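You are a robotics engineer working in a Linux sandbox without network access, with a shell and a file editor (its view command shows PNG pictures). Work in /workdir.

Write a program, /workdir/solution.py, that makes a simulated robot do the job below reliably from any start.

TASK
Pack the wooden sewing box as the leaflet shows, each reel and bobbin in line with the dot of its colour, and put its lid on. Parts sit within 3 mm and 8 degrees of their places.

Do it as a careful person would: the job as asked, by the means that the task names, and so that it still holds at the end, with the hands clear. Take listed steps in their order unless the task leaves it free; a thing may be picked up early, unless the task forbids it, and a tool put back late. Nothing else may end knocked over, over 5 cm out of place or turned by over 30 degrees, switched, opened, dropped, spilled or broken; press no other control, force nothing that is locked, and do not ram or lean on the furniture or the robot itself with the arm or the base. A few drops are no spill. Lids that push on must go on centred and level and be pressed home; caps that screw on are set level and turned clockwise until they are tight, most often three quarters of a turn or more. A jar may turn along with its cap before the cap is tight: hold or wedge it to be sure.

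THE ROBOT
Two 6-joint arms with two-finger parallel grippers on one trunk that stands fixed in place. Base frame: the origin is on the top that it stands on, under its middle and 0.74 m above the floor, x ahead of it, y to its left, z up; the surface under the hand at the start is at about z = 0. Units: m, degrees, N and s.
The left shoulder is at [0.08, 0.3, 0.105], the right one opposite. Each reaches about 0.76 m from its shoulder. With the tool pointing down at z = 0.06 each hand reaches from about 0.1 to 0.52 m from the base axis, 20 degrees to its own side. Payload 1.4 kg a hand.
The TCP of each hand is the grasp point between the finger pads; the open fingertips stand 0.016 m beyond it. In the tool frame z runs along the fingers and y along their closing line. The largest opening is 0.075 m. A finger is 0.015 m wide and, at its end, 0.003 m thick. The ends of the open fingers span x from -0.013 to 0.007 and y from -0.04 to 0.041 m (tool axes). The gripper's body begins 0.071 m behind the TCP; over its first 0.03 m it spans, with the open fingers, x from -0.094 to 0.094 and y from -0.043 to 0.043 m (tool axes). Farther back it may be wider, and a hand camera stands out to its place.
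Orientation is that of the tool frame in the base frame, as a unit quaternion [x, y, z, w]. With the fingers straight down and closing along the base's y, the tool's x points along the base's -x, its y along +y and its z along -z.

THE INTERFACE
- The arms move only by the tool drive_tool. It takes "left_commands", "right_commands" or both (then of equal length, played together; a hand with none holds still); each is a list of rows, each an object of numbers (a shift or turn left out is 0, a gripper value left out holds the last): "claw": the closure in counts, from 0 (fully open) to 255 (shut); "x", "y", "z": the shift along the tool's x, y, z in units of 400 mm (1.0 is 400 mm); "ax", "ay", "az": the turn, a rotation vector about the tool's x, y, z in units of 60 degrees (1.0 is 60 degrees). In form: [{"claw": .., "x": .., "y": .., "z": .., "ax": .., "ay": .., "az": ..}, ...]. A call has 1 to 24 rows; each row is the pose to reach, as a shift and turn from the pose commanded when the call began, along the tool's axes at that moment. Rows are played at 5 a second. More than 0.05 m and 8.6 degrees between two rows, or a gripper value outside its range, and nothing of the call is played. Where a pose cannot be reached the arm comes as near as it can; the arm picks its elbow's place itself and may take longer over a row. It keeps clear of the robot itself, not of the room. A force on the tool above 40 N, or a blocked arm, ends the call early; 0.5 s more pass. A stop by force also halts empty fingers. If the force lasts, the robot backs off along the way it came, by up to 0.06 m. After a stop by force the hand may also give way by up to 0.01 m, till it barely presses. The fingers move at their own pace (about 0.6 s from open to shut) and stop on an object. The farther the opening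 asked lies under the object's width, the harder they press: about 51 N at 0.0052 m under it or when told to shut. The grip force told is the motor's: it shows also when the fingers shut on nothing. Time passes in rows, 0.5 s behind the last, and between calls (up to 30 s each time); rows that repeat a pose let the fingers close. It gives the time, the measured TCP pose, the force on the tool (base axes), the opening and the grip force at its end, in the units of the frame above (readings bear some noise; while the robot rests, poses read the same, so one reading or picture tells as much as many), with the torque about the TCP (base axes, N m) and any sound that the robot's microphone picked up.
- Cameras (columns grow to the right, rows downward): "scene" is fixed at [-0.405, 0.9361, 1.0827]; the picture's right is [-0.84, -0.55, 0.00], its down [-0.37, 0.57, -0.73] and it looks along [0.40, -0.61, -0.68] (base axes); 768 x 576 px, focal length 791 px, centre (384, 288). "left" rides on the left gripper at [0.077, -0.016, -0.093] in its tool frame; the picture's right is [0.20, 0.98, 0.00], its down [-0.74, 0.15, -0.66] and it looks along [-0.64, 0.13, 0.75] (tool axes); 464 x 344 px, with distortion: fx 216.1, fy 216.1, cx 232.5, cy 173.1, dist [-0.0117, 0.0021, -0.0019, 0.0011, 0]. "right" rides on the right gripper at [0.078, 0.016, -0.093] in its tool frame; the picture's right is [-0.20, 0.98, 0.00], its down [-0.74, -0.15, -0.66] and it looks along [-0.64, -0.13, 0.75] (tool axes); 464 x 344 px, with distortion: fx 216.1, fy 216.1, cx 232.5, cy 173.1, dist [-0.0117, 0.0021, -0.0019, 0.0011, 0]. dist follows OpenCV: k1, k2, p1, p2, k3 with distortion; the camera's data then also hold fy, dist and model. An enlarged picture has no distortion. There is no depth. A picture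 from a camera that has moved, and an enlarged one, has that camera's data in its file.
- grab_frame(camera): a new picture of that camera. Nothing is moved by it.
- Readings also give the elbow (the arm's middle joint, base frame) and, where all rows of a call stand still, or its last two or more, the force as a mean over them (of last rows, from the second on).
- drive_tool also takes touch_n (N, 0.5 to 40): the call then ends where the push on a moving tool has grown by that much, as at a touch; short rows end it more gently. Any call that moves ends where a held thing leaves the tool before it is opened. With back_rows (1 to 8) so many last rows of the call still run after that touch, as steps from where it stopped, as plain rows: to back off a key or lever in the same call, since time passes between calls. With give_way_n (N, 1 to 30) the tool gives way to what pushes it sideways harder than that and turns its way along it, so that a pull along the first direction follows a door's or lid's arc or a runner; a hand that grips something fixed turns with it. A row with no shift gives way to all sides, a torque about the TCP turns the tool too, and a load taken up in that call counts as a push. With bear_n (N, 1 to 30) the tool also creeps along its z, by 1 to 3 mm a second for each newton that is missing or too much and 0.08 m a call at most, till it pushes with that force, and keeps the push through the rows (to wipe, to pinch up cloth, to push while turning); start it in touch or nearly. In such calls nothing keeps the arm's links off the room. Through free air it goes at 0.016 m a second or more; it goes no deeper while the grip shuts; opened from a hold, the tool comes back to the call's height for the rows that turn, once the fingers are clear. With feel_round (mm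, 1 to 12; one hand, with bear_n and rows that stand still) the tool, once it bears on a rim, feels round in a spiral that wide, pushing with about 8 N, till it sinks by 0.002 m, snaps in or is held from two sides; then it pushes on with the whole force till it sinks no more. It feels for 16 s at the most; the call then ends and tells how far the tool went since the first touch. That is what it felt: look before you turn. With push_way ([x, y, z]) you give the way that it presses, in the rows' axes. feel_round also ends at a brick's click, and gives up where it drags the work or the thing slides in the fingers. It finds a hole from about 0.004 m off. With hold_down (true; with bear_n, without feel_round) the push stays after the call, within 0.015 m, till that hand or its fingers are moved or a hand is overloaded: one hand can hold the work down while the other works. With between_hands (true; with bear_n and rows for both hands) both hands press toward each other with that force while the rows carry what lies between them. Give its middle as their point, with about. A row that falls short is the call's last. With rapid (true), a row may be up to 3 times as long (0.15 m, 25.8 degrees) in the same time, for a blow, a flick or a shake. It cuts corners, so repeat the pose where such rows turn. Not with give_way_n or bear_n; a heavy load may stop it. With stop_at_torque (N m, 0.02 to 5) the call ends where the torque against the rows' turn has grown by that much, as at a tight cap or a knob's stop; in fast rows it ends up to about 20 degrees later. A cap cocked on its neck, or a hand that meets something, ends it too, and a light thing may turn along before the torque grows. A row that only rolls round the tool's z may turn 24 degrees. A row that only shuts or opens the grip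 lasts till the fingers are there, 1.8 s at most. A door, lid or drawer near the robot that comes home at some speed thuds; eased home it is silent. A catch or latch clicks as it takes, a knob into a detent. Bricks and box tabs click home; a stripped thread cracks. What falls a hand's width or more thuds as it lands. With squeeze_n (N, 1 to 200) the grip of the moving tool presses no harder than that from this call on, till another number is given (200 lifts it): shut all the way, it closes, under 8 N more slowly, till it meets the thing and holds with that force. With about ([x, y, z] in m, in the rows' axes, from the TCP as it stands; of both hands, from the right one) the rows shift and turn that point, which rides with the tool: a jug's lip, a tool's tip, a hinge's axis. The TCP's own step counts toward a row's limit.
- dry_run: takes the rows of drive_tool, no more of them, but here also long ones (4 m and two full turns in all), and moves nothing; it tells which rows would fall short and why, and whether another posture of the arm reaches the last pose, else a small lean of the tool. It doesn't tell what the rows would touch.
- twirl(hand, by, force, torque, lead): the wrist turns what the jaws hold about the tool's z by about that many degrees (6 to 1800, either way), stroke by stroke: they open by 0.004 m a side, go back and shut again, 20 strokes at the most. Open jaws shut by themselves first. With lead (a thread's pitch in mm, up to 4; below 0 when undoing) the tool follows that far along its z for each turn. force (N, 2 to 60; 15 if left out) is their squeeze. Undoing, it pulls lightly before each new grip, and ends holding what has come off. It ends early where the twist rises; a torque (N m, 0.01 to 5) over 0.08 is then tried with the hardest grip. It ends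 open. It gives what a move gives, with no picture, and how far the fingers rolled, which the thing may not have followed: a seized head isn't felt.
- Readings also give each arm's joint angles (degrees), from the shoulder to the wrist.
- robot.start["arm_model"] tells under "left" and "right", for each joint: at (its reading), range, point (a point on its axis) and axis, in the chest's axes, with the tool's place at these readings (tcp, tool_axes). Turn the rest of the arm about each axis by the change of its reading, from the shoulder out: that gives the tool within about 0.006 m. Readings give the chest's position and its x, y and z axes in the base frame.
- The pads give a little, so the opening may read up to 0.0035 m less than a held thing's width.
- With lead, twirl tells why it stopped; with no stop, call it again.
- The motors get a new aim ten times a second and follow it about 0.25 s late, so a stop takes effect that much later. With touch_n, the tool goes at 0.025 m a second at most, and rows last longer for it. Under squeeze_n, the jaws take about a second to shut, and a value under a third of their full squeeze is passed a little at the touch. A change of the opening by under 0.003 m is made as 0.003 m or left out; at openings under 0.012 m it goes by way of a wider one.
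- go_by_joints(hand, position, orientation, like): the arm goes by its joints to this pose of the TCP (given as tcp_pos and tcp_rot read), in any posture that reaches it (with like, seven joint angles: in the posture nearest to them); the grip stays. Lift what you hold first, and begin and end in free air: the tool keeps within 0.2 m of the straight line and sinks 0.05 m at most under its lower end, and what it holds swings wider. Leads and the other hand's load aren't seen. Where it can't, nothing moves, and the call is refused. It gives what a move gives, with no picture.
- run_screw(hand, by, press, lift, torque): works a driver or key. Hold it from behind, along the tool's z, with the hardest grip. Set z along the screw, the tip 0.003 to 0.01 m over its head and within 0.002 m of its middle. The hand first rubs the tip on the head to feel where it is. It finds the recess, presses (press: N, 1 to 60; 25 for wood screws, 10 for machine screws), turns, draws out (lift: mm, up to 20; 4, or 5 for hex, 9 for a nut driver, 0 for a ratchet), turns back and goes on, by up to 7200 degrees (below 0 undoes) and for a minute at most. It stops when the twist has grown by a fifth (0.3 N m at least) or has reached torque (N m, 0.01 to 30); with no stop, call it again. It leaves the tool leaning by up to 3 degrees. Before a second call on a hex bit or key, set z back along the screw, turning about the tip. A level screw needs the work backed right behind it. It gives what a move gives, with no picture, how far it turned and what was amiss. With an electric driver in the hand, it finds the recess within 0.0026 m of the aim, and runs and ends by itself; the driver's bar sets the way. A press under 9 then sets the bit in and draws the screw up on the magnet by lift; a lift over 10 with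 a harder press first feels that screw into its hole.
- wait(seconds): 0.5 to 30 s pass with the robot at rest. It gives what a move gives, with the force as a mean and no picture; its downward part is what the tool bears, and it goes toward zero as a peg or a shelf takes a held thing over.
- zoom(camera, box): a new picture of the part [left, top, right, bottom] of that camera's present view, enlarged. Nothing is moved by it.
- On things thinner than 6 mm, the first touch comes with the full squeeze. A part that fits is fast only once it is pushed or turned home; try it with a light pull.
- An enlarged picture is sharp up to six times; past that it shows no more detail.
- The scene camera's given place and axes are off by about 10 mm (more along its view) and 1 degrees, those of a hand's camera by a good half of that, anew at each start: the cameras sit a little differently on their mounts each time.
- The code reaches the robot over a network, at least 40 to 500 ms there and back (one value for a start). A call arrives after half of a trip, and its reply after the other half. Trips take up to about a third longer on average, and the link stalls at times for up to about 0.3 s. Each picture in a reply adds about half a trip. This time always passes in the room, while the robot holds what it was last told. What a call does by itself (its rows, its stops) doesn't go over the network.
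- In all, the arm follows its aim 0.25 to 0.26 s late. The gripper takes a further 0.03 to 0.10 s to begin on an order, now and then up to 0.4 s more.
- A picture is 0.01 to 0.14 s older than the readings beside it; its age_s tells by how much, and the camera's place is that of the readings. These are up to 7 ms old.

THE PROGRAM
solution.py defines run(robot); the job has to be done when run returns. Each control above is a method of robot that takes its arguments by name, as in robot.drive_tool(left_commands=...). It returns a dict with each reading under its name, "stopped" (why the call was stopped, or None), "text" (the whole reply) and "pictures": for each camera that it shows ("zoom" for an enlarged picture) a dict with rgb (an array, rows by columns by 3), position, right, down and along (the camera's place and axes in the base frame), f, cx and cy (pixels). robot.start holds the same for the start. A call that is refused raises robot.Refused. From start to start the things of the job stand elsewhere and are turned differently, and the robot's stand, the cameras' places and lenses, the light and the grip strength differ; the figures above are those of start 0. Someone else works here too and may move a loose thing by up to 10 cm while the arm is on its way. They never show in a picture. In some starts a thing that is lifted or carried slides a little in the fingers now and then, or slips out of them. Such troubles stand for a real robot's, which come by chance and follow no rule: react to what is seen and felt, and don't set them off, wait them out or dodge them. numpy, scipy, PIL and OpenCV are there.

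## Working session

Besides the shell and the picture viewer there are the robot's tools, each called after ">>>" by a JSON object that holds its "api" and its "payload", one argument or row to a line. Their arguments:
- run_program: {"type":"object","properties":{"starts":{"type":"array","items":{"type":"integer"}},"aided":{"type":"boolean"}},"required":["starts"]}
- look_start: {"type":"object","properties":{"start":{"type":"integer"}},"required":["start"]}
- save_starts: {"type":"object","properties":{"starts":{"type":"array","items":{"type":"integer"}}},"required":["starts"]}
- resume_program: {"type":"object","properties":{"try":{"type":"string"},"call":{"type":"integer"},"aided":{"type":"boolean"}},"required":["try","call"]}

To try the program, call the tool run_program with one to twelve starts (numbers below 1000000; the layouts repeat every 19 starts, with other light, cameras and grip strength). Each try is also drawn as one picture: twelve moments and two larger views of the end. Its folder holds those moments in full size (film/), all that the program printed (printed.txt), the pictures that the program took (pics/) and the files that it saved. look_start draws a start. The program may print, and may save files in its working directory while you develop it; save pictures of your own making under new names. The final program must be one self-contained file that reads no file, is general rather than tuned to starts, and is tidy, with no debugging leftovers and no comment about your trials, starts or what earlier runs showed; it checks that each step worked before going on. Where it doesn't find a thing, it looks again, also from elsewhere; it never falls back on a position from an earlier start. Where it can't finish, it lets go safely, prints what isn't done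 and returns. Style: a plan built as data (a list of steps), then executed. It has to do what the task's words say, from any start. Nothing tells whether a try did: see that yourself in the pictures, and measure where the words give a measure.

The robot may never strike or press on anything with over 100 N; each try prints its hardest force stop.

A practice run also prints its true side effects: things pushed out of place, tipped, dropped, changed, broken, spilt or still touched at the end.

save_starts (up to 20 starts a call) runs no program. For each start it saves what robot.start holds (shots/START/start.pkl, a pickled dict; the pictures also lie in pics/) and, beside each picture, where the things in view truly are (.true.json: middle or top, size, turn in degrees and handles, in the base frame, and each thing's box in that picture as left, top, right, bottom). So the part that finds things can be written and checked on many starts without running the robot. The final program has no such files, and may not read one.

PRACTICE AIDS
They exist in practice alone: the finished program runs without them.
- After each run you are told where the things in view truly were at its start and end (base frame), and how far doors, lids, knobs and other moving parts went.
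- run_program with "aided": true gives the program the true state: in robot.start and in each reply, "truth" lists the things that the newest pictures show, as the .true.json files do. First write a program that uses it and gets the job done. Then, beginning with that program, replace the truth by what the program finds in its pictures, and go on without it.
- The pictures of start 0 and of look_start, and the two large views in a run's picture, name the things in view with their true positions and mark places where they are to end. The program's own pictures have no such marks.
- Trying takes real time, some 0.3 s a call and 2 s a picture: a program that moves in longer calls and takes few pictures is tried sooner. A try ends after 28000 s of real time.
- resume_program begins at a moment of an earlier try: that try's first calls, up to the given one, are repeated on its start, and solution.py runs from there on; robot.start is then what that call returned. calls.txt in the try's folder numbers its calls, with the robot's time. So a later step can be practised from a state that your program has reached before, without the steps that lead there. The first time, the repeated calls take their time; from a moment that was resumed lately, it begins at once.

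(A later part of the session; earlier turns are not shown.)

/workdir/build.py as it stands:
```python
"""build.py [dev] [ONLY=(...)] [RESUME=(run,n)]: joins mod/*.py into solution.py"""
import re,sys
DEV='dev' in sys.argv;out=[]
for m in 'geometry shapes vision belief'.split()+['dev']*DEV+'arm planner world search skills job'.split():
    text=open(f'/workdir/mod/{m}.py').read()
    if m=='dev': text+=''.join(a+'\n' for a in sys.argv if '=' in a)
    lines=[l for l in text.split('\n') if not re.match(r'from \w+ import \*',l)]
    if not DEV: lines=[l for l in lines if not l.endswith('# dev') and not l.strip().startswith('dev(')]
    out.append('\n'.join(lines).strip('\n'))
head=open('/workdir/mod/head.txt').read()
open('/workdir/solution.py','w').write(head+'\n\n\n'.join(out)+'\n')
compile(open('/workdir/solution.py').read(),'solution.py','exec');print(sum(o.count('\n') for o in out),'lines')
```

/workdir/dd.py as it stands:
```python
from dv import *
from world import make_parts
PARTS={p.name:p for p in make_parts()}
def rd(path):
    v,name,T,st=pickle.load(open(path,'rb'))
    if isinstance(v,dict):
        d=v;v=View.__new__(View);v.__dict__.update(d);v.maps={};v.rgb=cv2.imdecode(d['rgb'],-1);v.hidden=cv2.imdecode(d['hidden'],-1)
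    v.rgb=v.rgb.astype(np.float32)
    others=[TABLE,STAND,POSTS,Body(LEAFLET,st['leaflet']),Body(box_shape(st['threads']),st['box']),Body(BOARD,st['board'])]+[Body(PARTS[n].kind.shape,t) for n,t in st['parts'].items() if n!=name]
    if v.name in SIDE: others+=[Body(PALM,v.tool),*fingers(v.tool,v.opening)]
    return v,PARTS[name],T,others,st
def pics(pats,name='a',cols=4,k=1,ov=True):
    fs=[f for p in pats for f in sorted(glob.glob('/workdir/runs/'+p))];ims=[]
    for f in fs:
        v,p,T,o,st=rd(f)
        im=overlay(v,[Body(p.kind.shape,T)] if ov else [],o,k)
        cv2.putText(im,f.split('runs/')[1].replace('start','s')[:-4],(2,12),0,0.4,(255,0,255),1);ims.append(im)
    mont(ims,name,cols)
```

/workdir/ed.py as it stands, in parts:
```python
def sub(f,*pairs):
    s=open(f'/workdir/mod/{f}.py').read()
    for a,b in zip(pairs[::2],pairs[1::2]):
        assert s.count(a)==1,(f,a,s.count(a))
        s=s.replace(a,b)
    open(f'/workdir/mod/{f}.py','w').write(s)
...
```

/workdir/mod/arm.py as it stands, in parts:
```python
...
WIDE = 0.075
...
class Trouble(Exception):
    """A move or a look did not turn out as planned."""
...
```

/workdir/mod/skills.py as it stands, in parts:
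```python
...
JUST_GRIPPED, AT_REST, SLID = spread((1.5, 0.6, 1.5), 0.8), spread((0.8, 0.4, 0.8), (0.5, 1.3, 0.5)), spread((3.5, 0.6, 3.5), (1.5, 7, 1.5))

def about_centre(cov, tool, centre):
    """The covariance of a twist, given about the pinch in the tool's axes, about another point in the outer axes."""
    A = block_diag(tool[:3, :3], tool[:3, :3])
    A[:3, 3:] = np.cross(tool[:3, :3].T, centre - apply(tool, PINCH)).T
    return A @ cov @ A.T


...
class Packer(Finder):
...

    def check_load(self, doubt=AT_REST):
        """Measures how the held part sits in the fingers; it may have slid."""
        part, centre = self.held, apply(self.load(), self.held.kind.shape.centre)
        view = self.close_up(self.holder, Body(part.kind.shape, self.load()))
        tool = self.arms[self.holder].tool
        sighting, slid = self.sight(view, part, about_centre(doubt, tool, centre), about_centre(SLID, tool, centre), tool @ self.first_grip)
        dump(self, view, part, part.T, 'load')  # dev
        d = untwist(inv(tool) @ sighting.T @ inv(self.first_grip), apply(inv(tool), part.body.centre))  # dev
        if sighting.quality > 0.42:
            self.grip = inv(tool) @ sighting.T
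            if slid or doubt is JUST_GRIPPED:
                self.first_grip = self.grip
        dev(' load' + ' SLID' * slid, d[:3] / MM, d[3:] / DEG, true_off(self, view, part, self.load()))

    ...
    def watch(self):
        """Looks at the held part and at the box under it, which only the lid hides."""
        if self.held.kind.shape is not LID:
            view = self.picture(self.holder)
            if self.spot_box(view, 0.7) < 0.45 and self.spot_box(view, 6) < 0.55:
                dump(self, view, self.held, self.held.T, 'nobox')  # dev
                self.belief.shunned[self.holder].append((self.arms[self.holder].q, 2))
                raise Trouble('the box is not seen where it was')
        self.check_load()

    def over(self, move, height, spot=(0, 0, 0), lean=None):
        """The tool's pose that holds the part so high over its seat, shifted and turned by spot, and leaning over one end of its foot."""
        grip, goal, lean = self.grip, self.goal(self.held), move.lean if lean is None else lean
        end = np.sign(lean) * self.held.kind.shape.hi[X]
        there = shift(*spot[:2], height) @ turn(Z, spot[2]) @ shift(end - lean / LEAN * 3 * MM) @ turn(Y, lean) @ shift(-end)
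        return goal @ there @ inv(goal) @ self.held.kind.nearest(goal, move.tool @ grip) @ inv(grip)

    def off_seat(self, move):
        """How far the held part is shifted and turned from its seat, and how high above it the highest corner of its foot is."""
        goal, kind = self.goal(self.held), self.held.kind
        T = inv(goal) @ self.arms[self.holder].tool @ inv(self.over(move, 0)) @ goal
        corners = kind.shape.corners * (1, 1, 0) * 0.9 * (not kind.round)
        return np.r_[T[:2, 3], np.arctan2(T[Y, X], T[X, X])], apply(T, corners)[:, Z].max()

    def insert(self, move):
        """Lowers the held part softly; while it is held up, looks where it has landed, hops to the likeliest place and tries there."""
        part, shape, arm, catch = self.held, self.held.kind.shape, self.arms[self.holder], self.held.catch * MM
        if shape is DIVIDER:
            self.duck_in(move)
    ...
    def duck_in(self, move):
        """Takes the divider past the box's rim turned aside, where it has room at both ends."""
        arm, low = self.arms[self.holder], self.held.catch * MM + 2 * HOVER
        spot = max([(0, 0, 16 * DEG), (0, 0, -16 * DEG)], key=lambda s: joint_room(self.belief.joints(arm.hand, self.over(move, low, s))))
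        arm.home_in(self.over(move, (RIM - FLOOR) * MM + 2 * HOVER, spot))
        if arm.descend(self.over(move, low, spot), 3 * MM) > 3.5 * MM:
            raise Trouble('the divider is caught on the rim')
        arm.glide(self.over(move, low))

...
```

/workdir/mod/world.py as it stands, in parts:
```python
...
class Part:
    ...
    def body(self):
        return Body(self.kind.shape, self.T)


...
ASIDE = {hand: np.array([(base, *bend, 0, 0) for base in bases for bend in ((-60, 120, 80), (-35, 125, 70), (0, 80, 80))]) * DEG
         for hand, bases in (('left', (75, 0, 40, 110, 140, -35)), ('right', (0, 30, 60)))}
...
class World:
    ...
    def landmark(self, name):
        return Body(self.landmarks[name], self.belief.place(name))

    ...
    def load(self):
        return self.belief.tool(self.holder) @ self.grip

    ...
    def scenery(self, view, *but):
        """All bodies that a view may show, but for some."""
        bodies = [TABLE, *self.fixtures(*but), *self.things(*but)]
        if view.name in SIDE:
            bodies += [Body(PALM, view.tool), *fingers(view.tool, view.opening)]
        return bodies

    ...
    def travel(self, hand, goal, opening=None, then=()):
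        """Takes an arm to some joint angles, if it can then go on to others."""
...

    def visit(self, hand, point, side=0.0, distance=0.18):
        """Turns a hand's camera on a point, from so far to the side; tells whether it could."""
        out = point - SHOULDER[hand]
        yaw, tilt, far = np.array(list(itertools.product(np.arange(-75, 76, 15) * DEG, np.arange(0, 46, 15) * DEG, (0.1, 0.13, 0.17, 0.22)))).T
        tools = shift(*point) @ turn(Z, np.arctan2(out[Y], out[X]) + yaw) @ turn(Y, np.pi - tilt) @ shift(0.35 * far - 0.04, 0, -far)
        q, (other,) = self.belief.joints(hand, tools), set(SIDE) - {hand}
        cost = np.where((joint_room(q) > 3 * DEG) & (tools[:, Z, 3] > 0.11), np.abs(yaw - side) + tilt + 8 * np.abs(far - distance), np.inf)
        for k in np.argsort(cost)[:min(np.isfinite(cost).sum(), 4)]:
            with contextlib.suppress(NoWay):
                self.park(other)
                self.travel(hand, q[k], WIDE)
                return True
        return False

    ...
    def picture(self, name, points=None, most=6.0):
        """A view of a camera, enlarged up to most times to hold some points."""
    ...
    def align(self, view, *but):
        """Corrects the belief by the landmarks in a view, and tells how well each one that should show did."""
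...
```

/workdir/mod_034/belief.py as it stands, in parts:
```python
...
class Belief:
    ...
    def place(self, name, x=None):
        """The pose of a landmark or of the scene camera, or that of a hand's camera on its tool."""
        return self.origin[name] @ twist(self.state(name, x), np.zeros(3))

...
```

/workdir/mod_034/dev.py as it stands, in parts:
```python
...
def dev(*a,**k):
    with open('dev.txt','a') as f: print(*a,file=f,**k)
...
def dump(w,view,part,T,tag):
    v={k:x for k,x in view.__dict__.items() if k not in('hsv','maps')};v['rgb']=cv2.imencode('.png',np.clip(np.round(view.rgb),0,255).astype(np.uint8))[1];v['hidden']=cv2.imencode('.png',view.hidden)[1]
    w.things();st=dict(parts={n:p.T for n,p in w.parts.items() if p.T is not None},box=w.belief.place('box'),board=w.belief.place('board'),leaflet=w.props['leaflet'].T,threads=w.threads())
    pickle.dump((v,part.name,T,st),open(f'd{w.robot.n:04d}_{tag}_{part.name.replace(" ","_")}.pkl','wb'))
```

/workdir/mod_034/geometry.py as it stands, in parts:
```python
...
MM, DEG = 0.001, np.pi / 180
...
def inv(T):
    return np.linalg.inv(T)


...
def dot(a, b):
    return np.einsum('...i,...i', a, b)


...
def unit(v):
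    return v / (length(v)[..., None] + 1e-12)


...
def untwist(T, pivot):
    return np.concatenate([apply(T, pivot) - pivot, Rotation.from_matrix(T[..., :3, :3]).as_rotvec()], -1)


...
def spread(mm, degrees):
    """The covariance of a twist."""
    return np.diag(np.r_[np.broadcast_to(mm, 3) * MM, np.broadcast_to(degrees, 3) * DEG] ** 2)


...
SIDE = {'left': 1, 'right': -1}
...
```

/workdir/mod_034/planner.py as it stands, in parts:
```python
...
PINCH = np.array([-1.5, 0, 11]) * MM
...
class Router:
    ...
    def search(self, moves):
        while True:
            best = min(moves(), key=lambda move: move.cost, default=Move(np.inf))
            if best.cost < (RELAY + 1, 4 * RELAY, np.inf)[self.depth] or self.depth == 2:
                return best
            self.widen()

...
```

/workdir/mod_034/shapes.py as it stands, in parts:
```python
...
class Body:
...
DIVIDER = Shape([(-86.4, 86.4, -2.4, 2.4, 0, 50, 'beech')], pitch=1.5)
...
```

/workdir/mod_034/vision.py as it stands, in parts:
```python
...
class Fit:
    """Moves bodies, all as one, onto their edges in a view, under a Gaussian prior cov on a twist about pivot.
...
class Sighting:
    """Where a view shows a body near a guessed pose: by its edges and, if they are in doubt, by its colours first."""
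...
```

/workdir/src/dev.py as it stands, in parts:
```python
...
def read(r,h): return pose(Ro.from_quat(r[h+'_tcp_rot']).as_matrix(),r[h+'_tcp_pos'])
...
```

View /workdir/v/a.png

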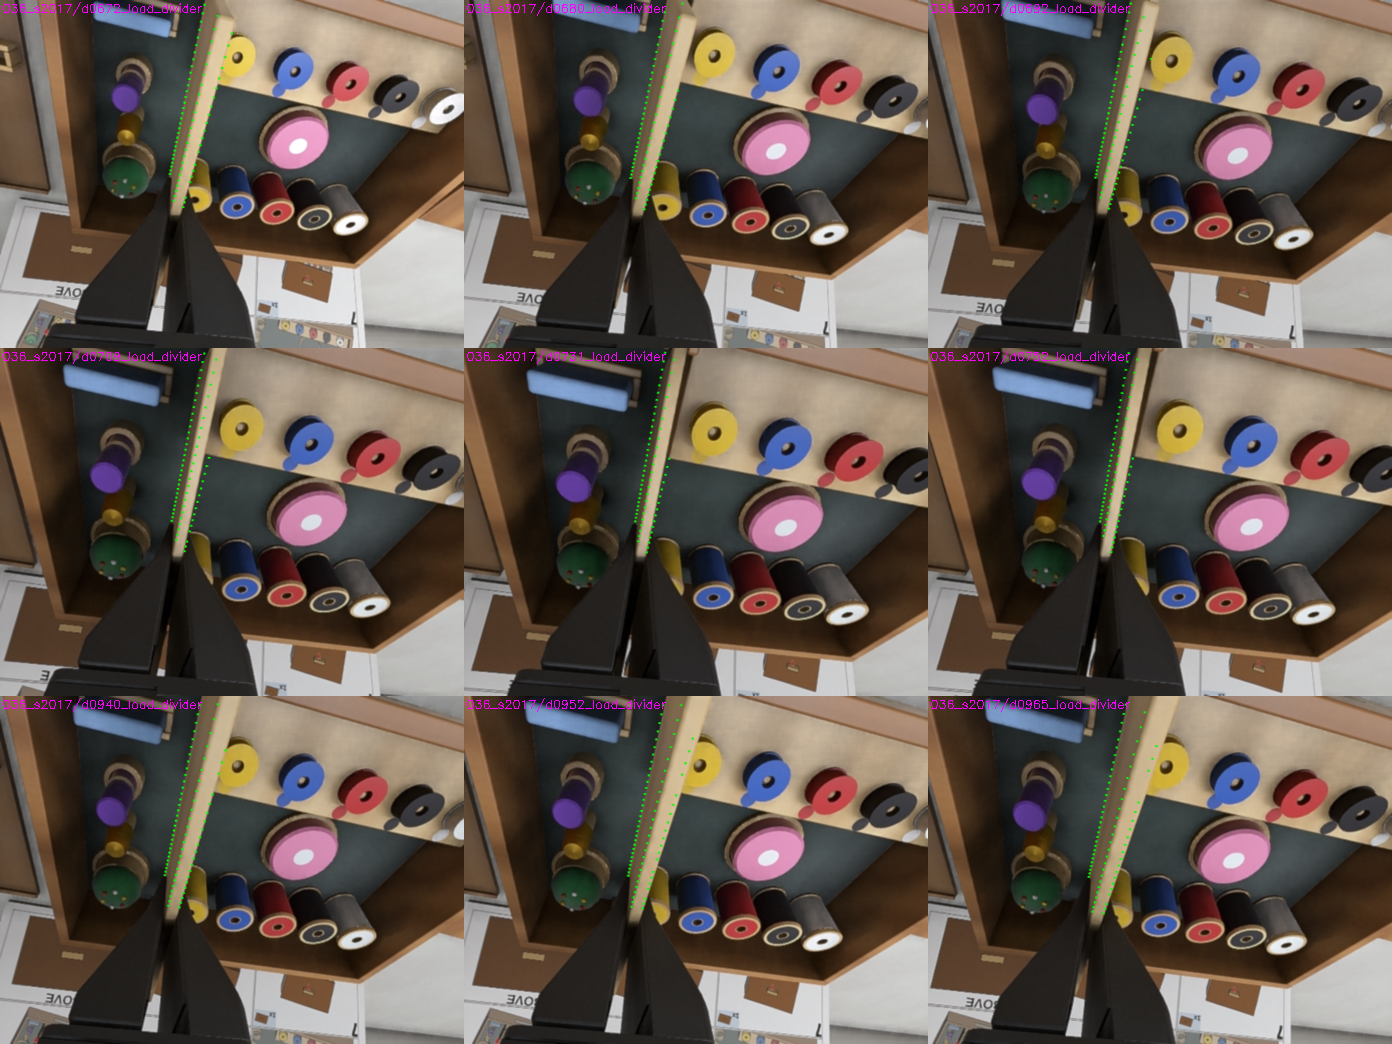

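```bash
cd /workdir && python - <<'E'
import glob,re
for f in sorted(glob.glob('runs/0[23]*/dev.txt')):
    if int(f[5:8])<25: continue
    cur=None;out=[];first=False
    for l in open(f).read().split('\n'):
        m=re.match(r'^([a-z ]+) \d+ \d+ \d+$',l)
        if m: cur=m.group(1);continue
        if cur!='divider' : continue
        if l.startswith('  grip'): first=True;out.append('|G')
        m=re.search(r'[\d.]+/([\d.]+) -?[\d.]+/([\d.]+) seen [\d.]+ load( SLID)? \[(.*?)\] \[(.*?)\]',l)
        if m and (first or m[3]):
            d=m[4].split();r=m[5].split();out.append(f"{'S' if m[3] else ''}({m[1]},{m[2]} x{d[0]} z{d[2]} p{r[1]})");first=False
        if l.startswith('  stop'): out.append('stop')
        if l.startswith('  hover'): out.append('h'+l.split()[-1])
        if 'BLOCKED' in l: out.append('B'+re.search(r'rest (\S+)',l)[1])
        if l.startswith('TROUBLE'): out.append('['+l[8:40]+']')
        m=re.match(r'  in -2.0 lag \S+ \[(.*?)\] (\S+)',l)
        if m: out.append(f'IN x{m[1].split()[0]} y{m[1].split()[1]} z{m[2]}')
    if out and '2017' not in f: print(f[5:-8],' '.join(out)[:420])
E
```

```text
025_start17 |G (0.67,0.67 x-0.2 z-0.5 p-0.1) h3.6 h2.4 B-1.2 h2.5 IN x0.2 y-0.2 z0.5
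025_start4 |G (0.78,0.79 x-1.1 z-0.8 p-0.2) h3.8 h3.6 B-2.0 h4.5 h3.8 h5.1 B-2.6 h4.7 h3.6 h4.1 B-2.3 h2.8 B-0.6 h4.9 B-2.2 h4.2 h4.7 B-1.7 h4.7 B-1.8 h2.2 h7.7 h4.9 B-1.9 h2.7 h3.2 h6.8 B-1.2 h5.1 B-0.9 h2.4 B-3.0 h3.5 B-1.8 h2.9 h3.5 B-1.0 h6.3 h5.9 h5.0 B-3.0 [the divider does not go in 704] S(0.69,0.83 x3.6 z5.9 p0.3) [the divider is caught on the rim] [the divider is caught on the rim] h4.0 h2.5 h5.9 B-1.4 h8.6 B-1.3 h2.8 
025_start5 |G (0.65,0.65 x-0.8 z0. p-0.) h2.3 B-0.4 h3.5 h4.8 h1.1 IN x0. y0.1 z-0.2
025_start8 |G (0.69,0.69 x-1.5 z0.2 p0.1) stop |G (0.95,0.95 x-4. z-0.1 p-0.1) h3.3 h2.6 h4.0 B-0.5 h3.6 h3.1 B-0.3 h3.4 h5.2 h1.6 IN x-0.3 y0.4 z-0.5
025_start9 |G (0.82,0.85 x-0.1 z0.4 p-0.1) h1.4 h5.0 IN x0. y-0.2 z-0.8
027_start10 |G (0.70,0.71 x-0.3 z0.6 p-0.2) S(0.52,0.71 x3.1 z5.5 p-0.2) h3.9 h4.6 h3.1 B-0.4 h5.5 h5.2 h4.7 IN x-3.4 y1. z3.8
027_start2 |G (0.72,0.70 x-0.5 z1. p-0.6) stop |G (1.00,1.00 x-0.1 z-1. p0.2) h5.0 h4.8 h4.1 IN x2.9 y0.3 z0.4
027_start4 |G (0.70,0.69 x-1.2 z-0.1 p-0.) h3.7 h3.1 h2.5 B-1.5 h3.0 IN x-2.7 y1.2 z4.5
027_start8 |G (0.78,0.78 x-1.3 z-1.1 p-0.1) h7.3 B6.4 h-0.3 h5.8 B-9.3 h7.0 h1.4 h6.9 S(0.83,0.95 x-4.7 z-5.2 p-3.8) B2.3 h1.2 h4.5 h1.1 S(0.89,0.95 x-2.5 z-3.3 p-1.8) B0.5 h3.5 B6.4 h1.4 h7.1 h1.8 B10.0 h6.9 h1.7 h6.4 S(0.73,0.84 x0.2 z-0.9 p3.1) B10.8 h6.4 h3.2 h5.1 S(0.54,0.78 x-3.1 z-5.5 p0.2) B0.5 h4.7 S(0.55,0.81 x3.6 z2.2 p7.8) B-7.4 h8.8 h6.4 h7.8 [the left arm fell short 227] [the left hand does not come free] [the lef
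028_start191 |G (0.64,0.62 x-1.4 z-0.2 p0.1) h0.9 h6.0 h4.3 IN x-2.4 y2.1 z2.0
028_start192 |G (0.82,0.83 x-1.1 z1.5 p-0.7) stop |G (0.93,0.91 x-0.1 z-0.4 p-0.3) h4.0 h3.4 IN x-0.1 y0.1 z-2.2
028_start198 |G (0.64,0.63 x-1.1 z-0.1 p-0.2) stop |G (0.81,0.81 x0.2 z-0.8 p-0.2) h2.7 h3.4 IN x0.2 y1.3 z-0.1
034_start1004 |G (0.72,0.71 x-0.4 z-0.3 p0.5) h4.9 B2.0 h2.5 h2.6 h2.2 IN x0.4 y1.2 z2.4
034_start1008 |G (0.65,0.65 x-1.9 z-0.5 p-0.4) h3.1 h4.4 IN x-1. y3.3 z3.7
034_start1018 |G (0.95,0.89 x-0.4 z2. p-0.1) h3.7 IN x0.3 y0.8 z0.5
034_start1021 |G (0.66,0.69 x-0.2 z-0.1 p0.3) stop |G (0.81,0.80 x-0. z-0.4 p-0.) h5.3 h3.4 h3.6 IN x1.5 y-0.9 z-1.0
034_start1025 |G (0.74,0.76 x-2. z0.4 p0.6) h2.2 h3.6 h1.3 IN x0.5 y0.3 z1.7
034_start1036 |G (0.68,0.67 x1.1 z-0.1 p-0.2) h1.3 IN x-3.2 y-0. z4.5
036_start2015 |G (0.81,0.81 x-0.8 z-0.5 p-0.4) h2.5 h2.9
036_start2016 |G (0.79,0.82 x-0.3 z1.4 p-0.6) stop |G (0.86,0.86 x-6.2 z-0.3 p-0.2) h0.2 h6.2 IN x-1.7 y2.1 z-1.2
036_start2019 |G (0.61,0.60 x-0.2 z-0.3 p0.4) h4.2 IN x1.4 y-1.1 z-0.0
036_start2020 |G (0.67,0.65 x-0.7 z-1.1 p0.1) h4.0 h3.7 h2.7 IN x0.3 y0. z1.4
036_start2027 |G (0.62,0.63 x-0.4 z0.1 p-0.) h8.3 h1.3 h2.1 IN x0.7 y-0.2 z6.3 S(0.69,0.92 x1.2 z5.5 p-2.9) B45.4 h2.8 h4.2 h2.9 B-1.8 h2.9 h2.6 h3.1 B0.3 h2.2 h3.1 h3.9 IN x-0. y-0.3 z1.3
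036_start2029 |G (0.93,0.92 x-2.4 z0.1 p-0.2) h2.0 h5.1 IN x1. y-0.6 z0.3
```

```bash
cd /workdir && export OMP_NUM_THREADS=1 && cat > t2.py <<'E'
from dd import *
from skills import about_centre,PINCH
np.set_printoptions(precision=1,suppress=True,linewidth=200)
for f in [g for p in sys.argv[1:] for g in sorted(glob.glob('/workdir/runs/'+p))]:
    v,p,T,o,st=rd(f);b=Body(p.kind.shape,T);print(f[14:], (inv(v.tool)@T)[:3,3]/MM, (inv(v.tool)@v.T)[:3,3]/MM, v.opening)
    for cov in (spread((1.5,0.6,1.5),0.8),spread((3.5,0.6,3.5),(1.5,7,1.5)),spread((0.5,1.5,0.5),(2,0.3,2)),spread((0.5,1.5,4),(2,0.3,2))):
        s=Sighting(v,b,o,p.kind.colour,about_centre(cov,v.tool,b.centre))
        d=untwist(inv(v.tool)@s.T@inv(inv(v.tool)@T),PINCH)
        print(f'   {s.score:.2f} {s.match:.2f}',d[:3]/MM,d[3:]/DEG)
E
python t2.py '036_start2017/d0665*' '036_start2017/d0783*' '036_start2017/d0926*' '036_start2017/d108*load*'; python -c "
from dd import *
pics(['036_start2017/d%04d*'%n for n in (659,665)],cols=2,k=2)
"
```

```text
036_start2017/d0665_load_divider.pkl [ 1.2 -0.2 38.7] [ 80.6 -11.4 -95.6] 0.0039
   0.84 0.69 [0.1 0.3 0.4] [-0.  -0.2 -0.4]
   0.99 0.70 [0.3 0.6 3.1] [ 0.3 -2.5 -0.1]
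   0.78 0.68 [0.1 0.3 0.3] [-0.   0.  -0.4]
   0.98 0.71 [0.  0.8 5.3] [ 0.2 -0.  -0.4]
036_start2017/d0783_load_divider.pkl [ 2.1 -0.1 40.1] [ 80.7 -11.3 -95.6] 0.0039
   0.73 0.65 [0.  0.4 0.1] [ 0.2 -0.  -0.5]
   0.95 0.68 [0.3 0.7 3.5] [ 0.5 -2.6 -0.2]
   0.73 0.65 [0.  0.4 0. ] [ 0.2 -0.  -0.5]
   0.94 0.72 [0.  1.  6.3] [ 0.5 -0.  -0.5]
036_start2017/d0926_load_divider.pkl [ 1.4 -0.2 35.9] [ 80.8 -11.3 -95.6] 0.0039
   1.00 0.78 [1.  0.7 3.4] [ 0.4 -0.6  0. ]
   0.99 0.77 [0.4 0.7 3.6] [ 0.5 -1.9  0.2]
   0.74 0.73 [0.1 0.4 0. ] [ 0.2 -0.  -0. ]
   0.99 0.80 [0.  1.  5.7] [ 0.6 -0.  -0.1]
036_start2017/d1084_load_divider.pkl [-1.4 -0.2 37.2] [ 80.8 -11.3 -95.7] 0.0039
   0.78 0.61 [-1.1  0.1  0.3] [-0.5 -0.2 -0.4]
   0.77 0.61 [0.  0.1 0.4] [-0.3 -1.7 -0.2]
   0.94 0.63 [ 0.  -0.2  0.1] [ 0.3 -0.  -0.4]
   0.74 0.61 [0.  0.3 1.8] [-0.4 -0.  -0.4]
036_start2017/d1089_load_divider.pkl [-1.9  0.1 37.4] [ 80.8 -11.3 -95.7] 0.0039
   0.97 0.58 [-0.   0.1  1.5] [ 0.5 -0.3  0. ]
   0.97 0.59 [-0.   0.2  2.1] [ 0.6 -1.3  0.1]
   0.97 0.59 [ 0.  -0.   0.2] [ 0.4 -0.   0. ]
   0.96 0.57 [0.  0.3 3. ] [ 0.6 -0.  -0. ]
```

View /workdir/v/a.png

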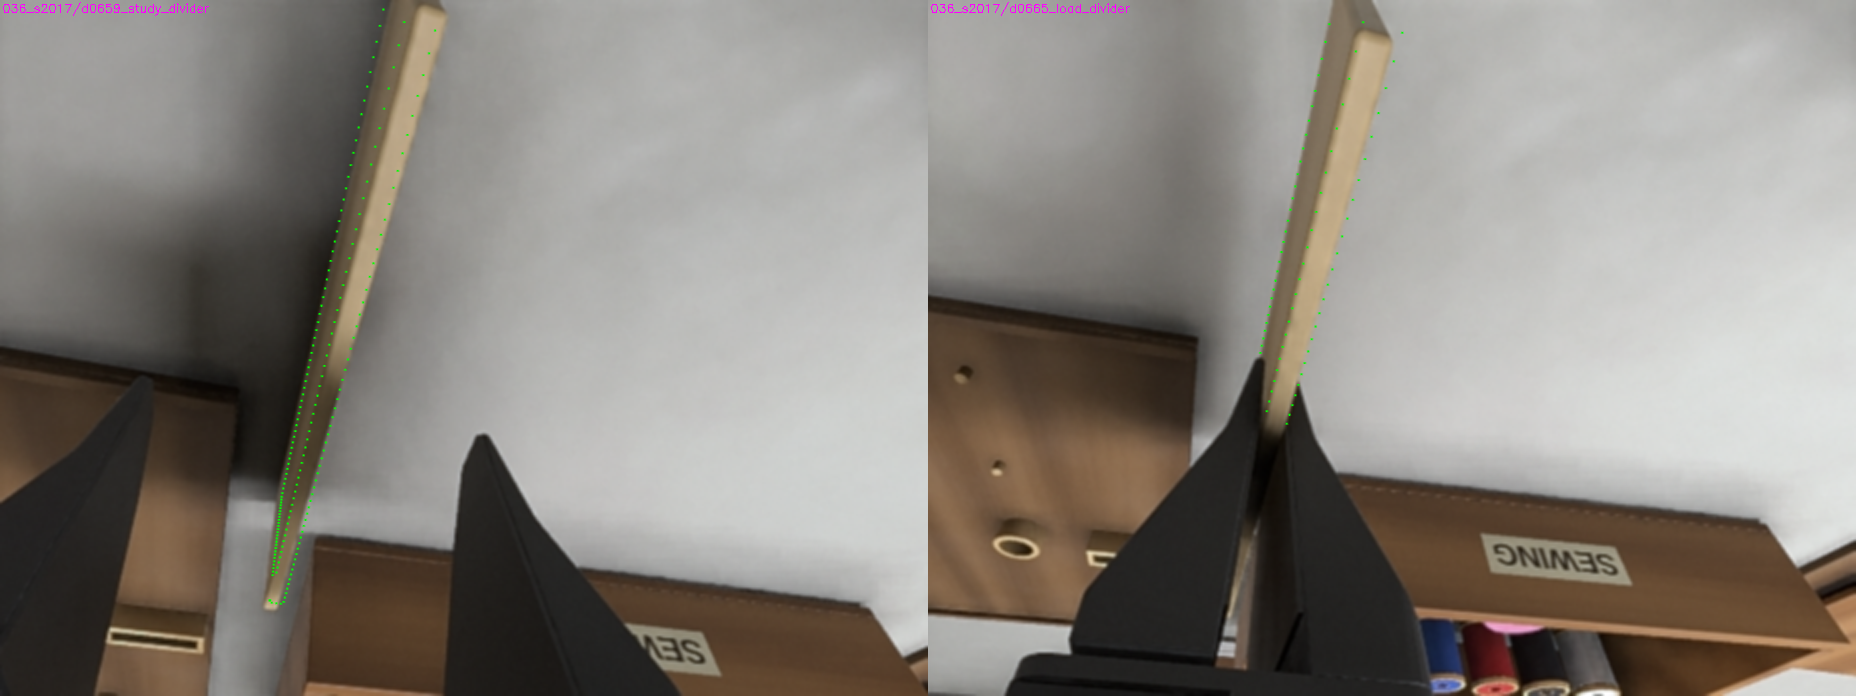

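```bash
cd /workdir && export OMP_NUM_THREADS=1 && cp -r mod mod_036 && python - <<'E'
from ed import *
sub('skills',"""

def about_centre(""","""EDGEWISE, FLATWISE = spread((0.2, 0.6, 0.2), (0.8, 0.1, 1)), spread((4, 0.1, 4), (0.1, 6, 0.1))


def about_centre(""",
"    def check_load(self, doubt=AT_REST):","    def check_load(self, doubt=AT_REST, slip=SLID):",
"about_centre(SLID, tool, centre), tool @ self.first_grip)","about_centre(slip, tool, centre), tool @ self.first_grip)",
"""                raise Trouble('the box is not seen where it was')
        self.check_load()
""",'''                raise Trouble('the box is not seen where it was')
        if self.held.kind.shape is DIVIDER and self.look_across():
            self.check_load(EDGEWISE, EDGEWISE)
        else:
            self.check_load()

    def look_across(self):
        """Measures from the other hand how a flat part, which its own hand sees edge-on, sits in the fingers; tells whether it showed."""
        part, (other,), box = self.held, set(SIDE) - {self.holder}, self.landmark('box')
        self.face(other, part.body.centre)
        view = self.picture(other, np.vstack([box.corners, part.body.corners + (0, 0, 0.03)]))
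        aligned, others, tool = self.align(view).get('box', 0) > 0.45, self.scenery(view, part), self.arms[self.holder].tool
        fit = Fit(view, [part.body], others, part.body.centre, about_centre(FLATWISE, tool, part.body.centre))
        dump(self, view, part, fit.motion @ part.T, 'across')  # dev
        d = untwist(inv(tool) @ fit.motion @ tool, PINCH)  # dev
        dev(f'\\n  across {aligned} {fit.score:.2f} {fit.count}', d[:3] / MM, d[3:] / DEG, self.arms[other].q / DEG)
        if shown := aligned and fit.score > 0.5 and fit.count > 40:
            self.grip = self.first_grip = inv(tool) @ fit.motion @ part.T
        return shown
''',
"[(0, 0, 16 * DEG), (0, 0, -16 * DEG)]","[(0, 0, 21 * DEG), (0, 0, -21 * DEG)]")
sub('world',"""    def visit(self, hand,""",'''    def face(self, hand, point):
        """Turns the camera of a folded arm toward a point."""
        postures = ASIDE[hand][ASIDE[hand][:, 1] < 0]
        cameras = self.belief.tool(hand, postures) @ self.belief.place(hand)
        for k in np.argsort(-dot(cameras[:, :3, Z], unit(point - cameras[:, :3, 3]))):
            with contextlib.suppress(NoWay):
                return self.travel(hand, postures[k], WIDE)

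    def visit(self, hand,''')
E
sed -n 5,12p mod/skills.py; python build.py dev "RESUME=('036_start2017',614)"; ls runs/036_start2017/state*
```

```text
SQUEEZE, HOPS, HOVER, LEAN = 45, 14, 3 * MM, 9 * DEG
JUST_GRIPPED, AT_REST, SLID = spread((1.5, 0.6, 1.5), 0.8), spread((0.8, 0.4, 0.8), (0.5, 1.3, 0.5)), spread((3.5, 0.6, 3.5), (1.5, 7, 1.5))
EDGEWISE, FLATWISE = spread((0.2, 0.6, 0.2), (0.8, 0.1, 1)), spread((4, 0.1, 4), (0.1, 6, 0.1))


def about_centre(cov, tool, centre):
    """The covariance of a twist, given about the pinch in the tool's axes, about another point in the outer axes."""
    A = block_diag(tool[:3, :3], tool[:3, :3])
2368 lines
runs/036_start2017/state1073.pkl
runs/036_start2017/state115.pkl
runs/036_start2017/state1169.pkl
runs/036_start2017/state1183.pkl
runs/036_start2017/state1236.pkl
runs/036_start2017/state1239.pkl
runs/036_start2017/state145.pkl
runs/036_start2017/state176.pkl
runs/036_start2017/state200.pkl
runs/036_start2017/state235.pkl
runs/036_start2017/state267.pkl
runs/036_start2017/state304.pkl
runs/036_start2017/state334.pkl
runs/036_start2017/state374.pkl
runs/036_start2017/state409.pkl
runs/036_start2017/state462.pkl
runs/036_start2017/state49.pkl
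runs/036_start2017/state491.pkl
runs/036_start2017/state523.pkl
runs/036_start2017/state554.pkl
runs/036_start2017/state583.pkl
runs/036_start2017/state614.pkl
runs/036_start2017/state652.pkl
runs/036_start2017/state770.pkl
runs/036_start2017/state83.pkl
runs/036_start2017/state915.pkl
```

>>> {"api": "resume_program", "payload": {
  "try": "036_start2017",
  "call": 614,
  "aided": true
}}

```text
start 2017: the program ran to its end; ended at 1319 s after 129 calls; force stops 0; side effects: none; picture: runs/037_start2017/film.png
truly, at the start (base frame, m): wooden sewing box middle [0.392, 0.233, 0.034], turned -89.0 degrees; cotton reel middle [0.522, -0.092, 0.022], turned 2.0 degrees; plastic bobbin middle [0.3, -0.195, 0.006], turned 71.0 degrees; cotton reel middle [0.349, -0.156, 0.028], turned -169.0 degrees; plastic bobbin middle [0.323, 0.024, 0.012], turned 91.0 degrees; cotton reel middle [0.435, 0.028, 0.028], turned -90.0 degrees; plastic bobbin middle [0.081, -0.132, 0.006], turned -105.0 degrees; cotton reel middle [0.435, -0.034, 0.028], turned -90.0 degrees; plastic bobbin middle [0.187, 0.032, 0.006], turned -115.0 degrees; cotton reel middle [0.39, -0.094, 0.028], turned 174.0 degrees; plastic bobbin middle [0.338, -0.044, 0.012], turned -122.0 degrees; pink tape measure middle [0.124, -0.021, 0.009], turned -153.0 degrees; green pincushion middle [0.315, -0.096, 0.026], turned -90.0 degrees; brass thimble middle [0.418, 0.066, 0.011], turned -17.0 degrees; purple needle tube middle [0.451, -0.096, 0.032], turned 14.0 degrees; blue marking chalk middle [0.375, 0.028, 0.026], turned -90.0 degrees
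truly, at the end (base frame, m): wooden sewing box middle [0.393, 0.233, 0.034], turned -89.0 degrees; sewing box lid middle [0.393, 0.233, 0.08], turned -89.0 degrees; parts board middle [0.318, 0.557, 0.005], turned -95.0 degrees; parts board middle [0.366, -0.065, 0.01], turned -90.0 degrees
The sewing box is packed and its lid is on.
```

```bash
cd /workdir && export OMP_NUM_THREADS=1 && grep -v DRY runs/037_start2017/dev.txt | cut -c1-190 | sed -n 14,45p;  python -c "
from dd import *
pics(['037_start2017/d*across*'],cols=2,k=2)
"
```

```text
divider 652 1156 991
    0.76/0.81 0.75/0.85 seen 0.92 study [ 0.4  0.6 -0.3] tilt 0.2 
  take left cost 0.3 room 67.7 above -0.3
  down [ 0.6 -0.1 -0.5] [ 0.1 -0.3  0.1 -0.1 -0.3  0.2]
  grip 4.2 5.0 [-0.3  1.3  1.3]
    0.68/0.93 0.69/0.96 seen 0.74 load [0.1 0.4 0.6] [ 0.2 -0.3 -0.4] 
  put cost 0.1 room 11.7 True [390.8 171.5   8.6]
    box 0.79
  across False 0.00 0 [0. 0. 0.] [-0. -0. -0.] [  0.4 -60.4 120.2  80.   -0.9   0.3]
    0.38/0.99 0.41/1.00 seen 0.77 load [-0.  -0.2  0.4] [ 0.1 -0.7  0.2] 
    box 0.84
  across False 0.00 0 [-0.  0. -0.] [ 0. -0. -0.] [  0.5 -59.9 120.1  80.1  -0.1   0.3]
    0.45/0.99 0.46/1.00 seen 0.74 load [ 0.  -0.2  0.5] [ 0.1 -0.5  0.2] 
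  hover [0. 0. 0.] [-4.5 -0.1 -0.1] 4.6
  hover [0. 0. 0.] [-4.5  1.7 -0.2] 3.3
  hover [0. 0. 0.] [-3.7  0.6 -0.1] 5.9
  in 41.1 lag 2.4 [-3.9  0.9 -0.1] 44.2 [-2.1  0.8 -0.1]
  in 32.1 lag 1.0 [-4.   1.2 -0.1] 34.0 [-2.   0.6 -0.5]
  in 23.1 lag 2.3 [-4.3  1.3 -0.1] 26.4 [-1.5  0.1  1.4]
  in 14.1 lag 4.0 [-4.4  1.6 -0.1] 19.2 [-2.1 -0.5  2.5]
  in 11.6 lag 4.0 [-4.5  1.4 -0.1] 16.6 [-1.7 -0.8  2. ]
  pressed 5 [ 0.3  0.1 -8.8] [ 1.2 -0.8  0.6]
  after 0.8
    0.31/0.98 0.31/0.97 seen 0.74 seat divider [-0.1  0.4 -0.3] tilt 0.3 
    0.67/0.68 0.67/0.75 seen 1.00 seat white reel [0.3 0.  0.4] tilt 1.1 TRUE [ 1.8 -0.2 -0.6] t0
    0.67/0.49 0.67/0.50 seen 1.00 seat black reel [0.5 0.3 0.5] tilt 0.5 TRUE [ 0.8 -0.3 -0.6] t0
    0.60/0.88 0.60/0.88 seen 1.00 seat red reel [0.3 0.7 0.6] tilt 1.0 TRUE [ 0.9  0.7 -0.6] t0
    0.63/0.87 0.62/0.89 seen 1.00 seat blue reel [0.4 0.4 0.4] tilt 0.8 TRUE [-0.1  0.7 -0.6] t0
    0.90/0.65 0.71/0.97 seen 1.00 seat yellow reel [-0.5  0.3 -0.1] tilt 4.0 TRUE [-1.  -0.3 -0.6] t0
    0.49/0.86 0.39/0.97 seen 0.98 seat white bobbin [0.1 0.2 0.3] tilt 0.8 TRUE [0.7 0.5 0.1] t1
    0.47/0.96 0.46/0.96 seen 0.98 seat black bobbin [ 0.2 -0.  -0. ] tilt 0.3 TRUE [0.8 0.5 0.1] t1
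    0.69/0.72 0.80/0.97 seen 1.00 seat red bobbin [0.2 0.9 4.7] tilt 10.2 TRUE [-0.1  1.4  5.1] t13
```

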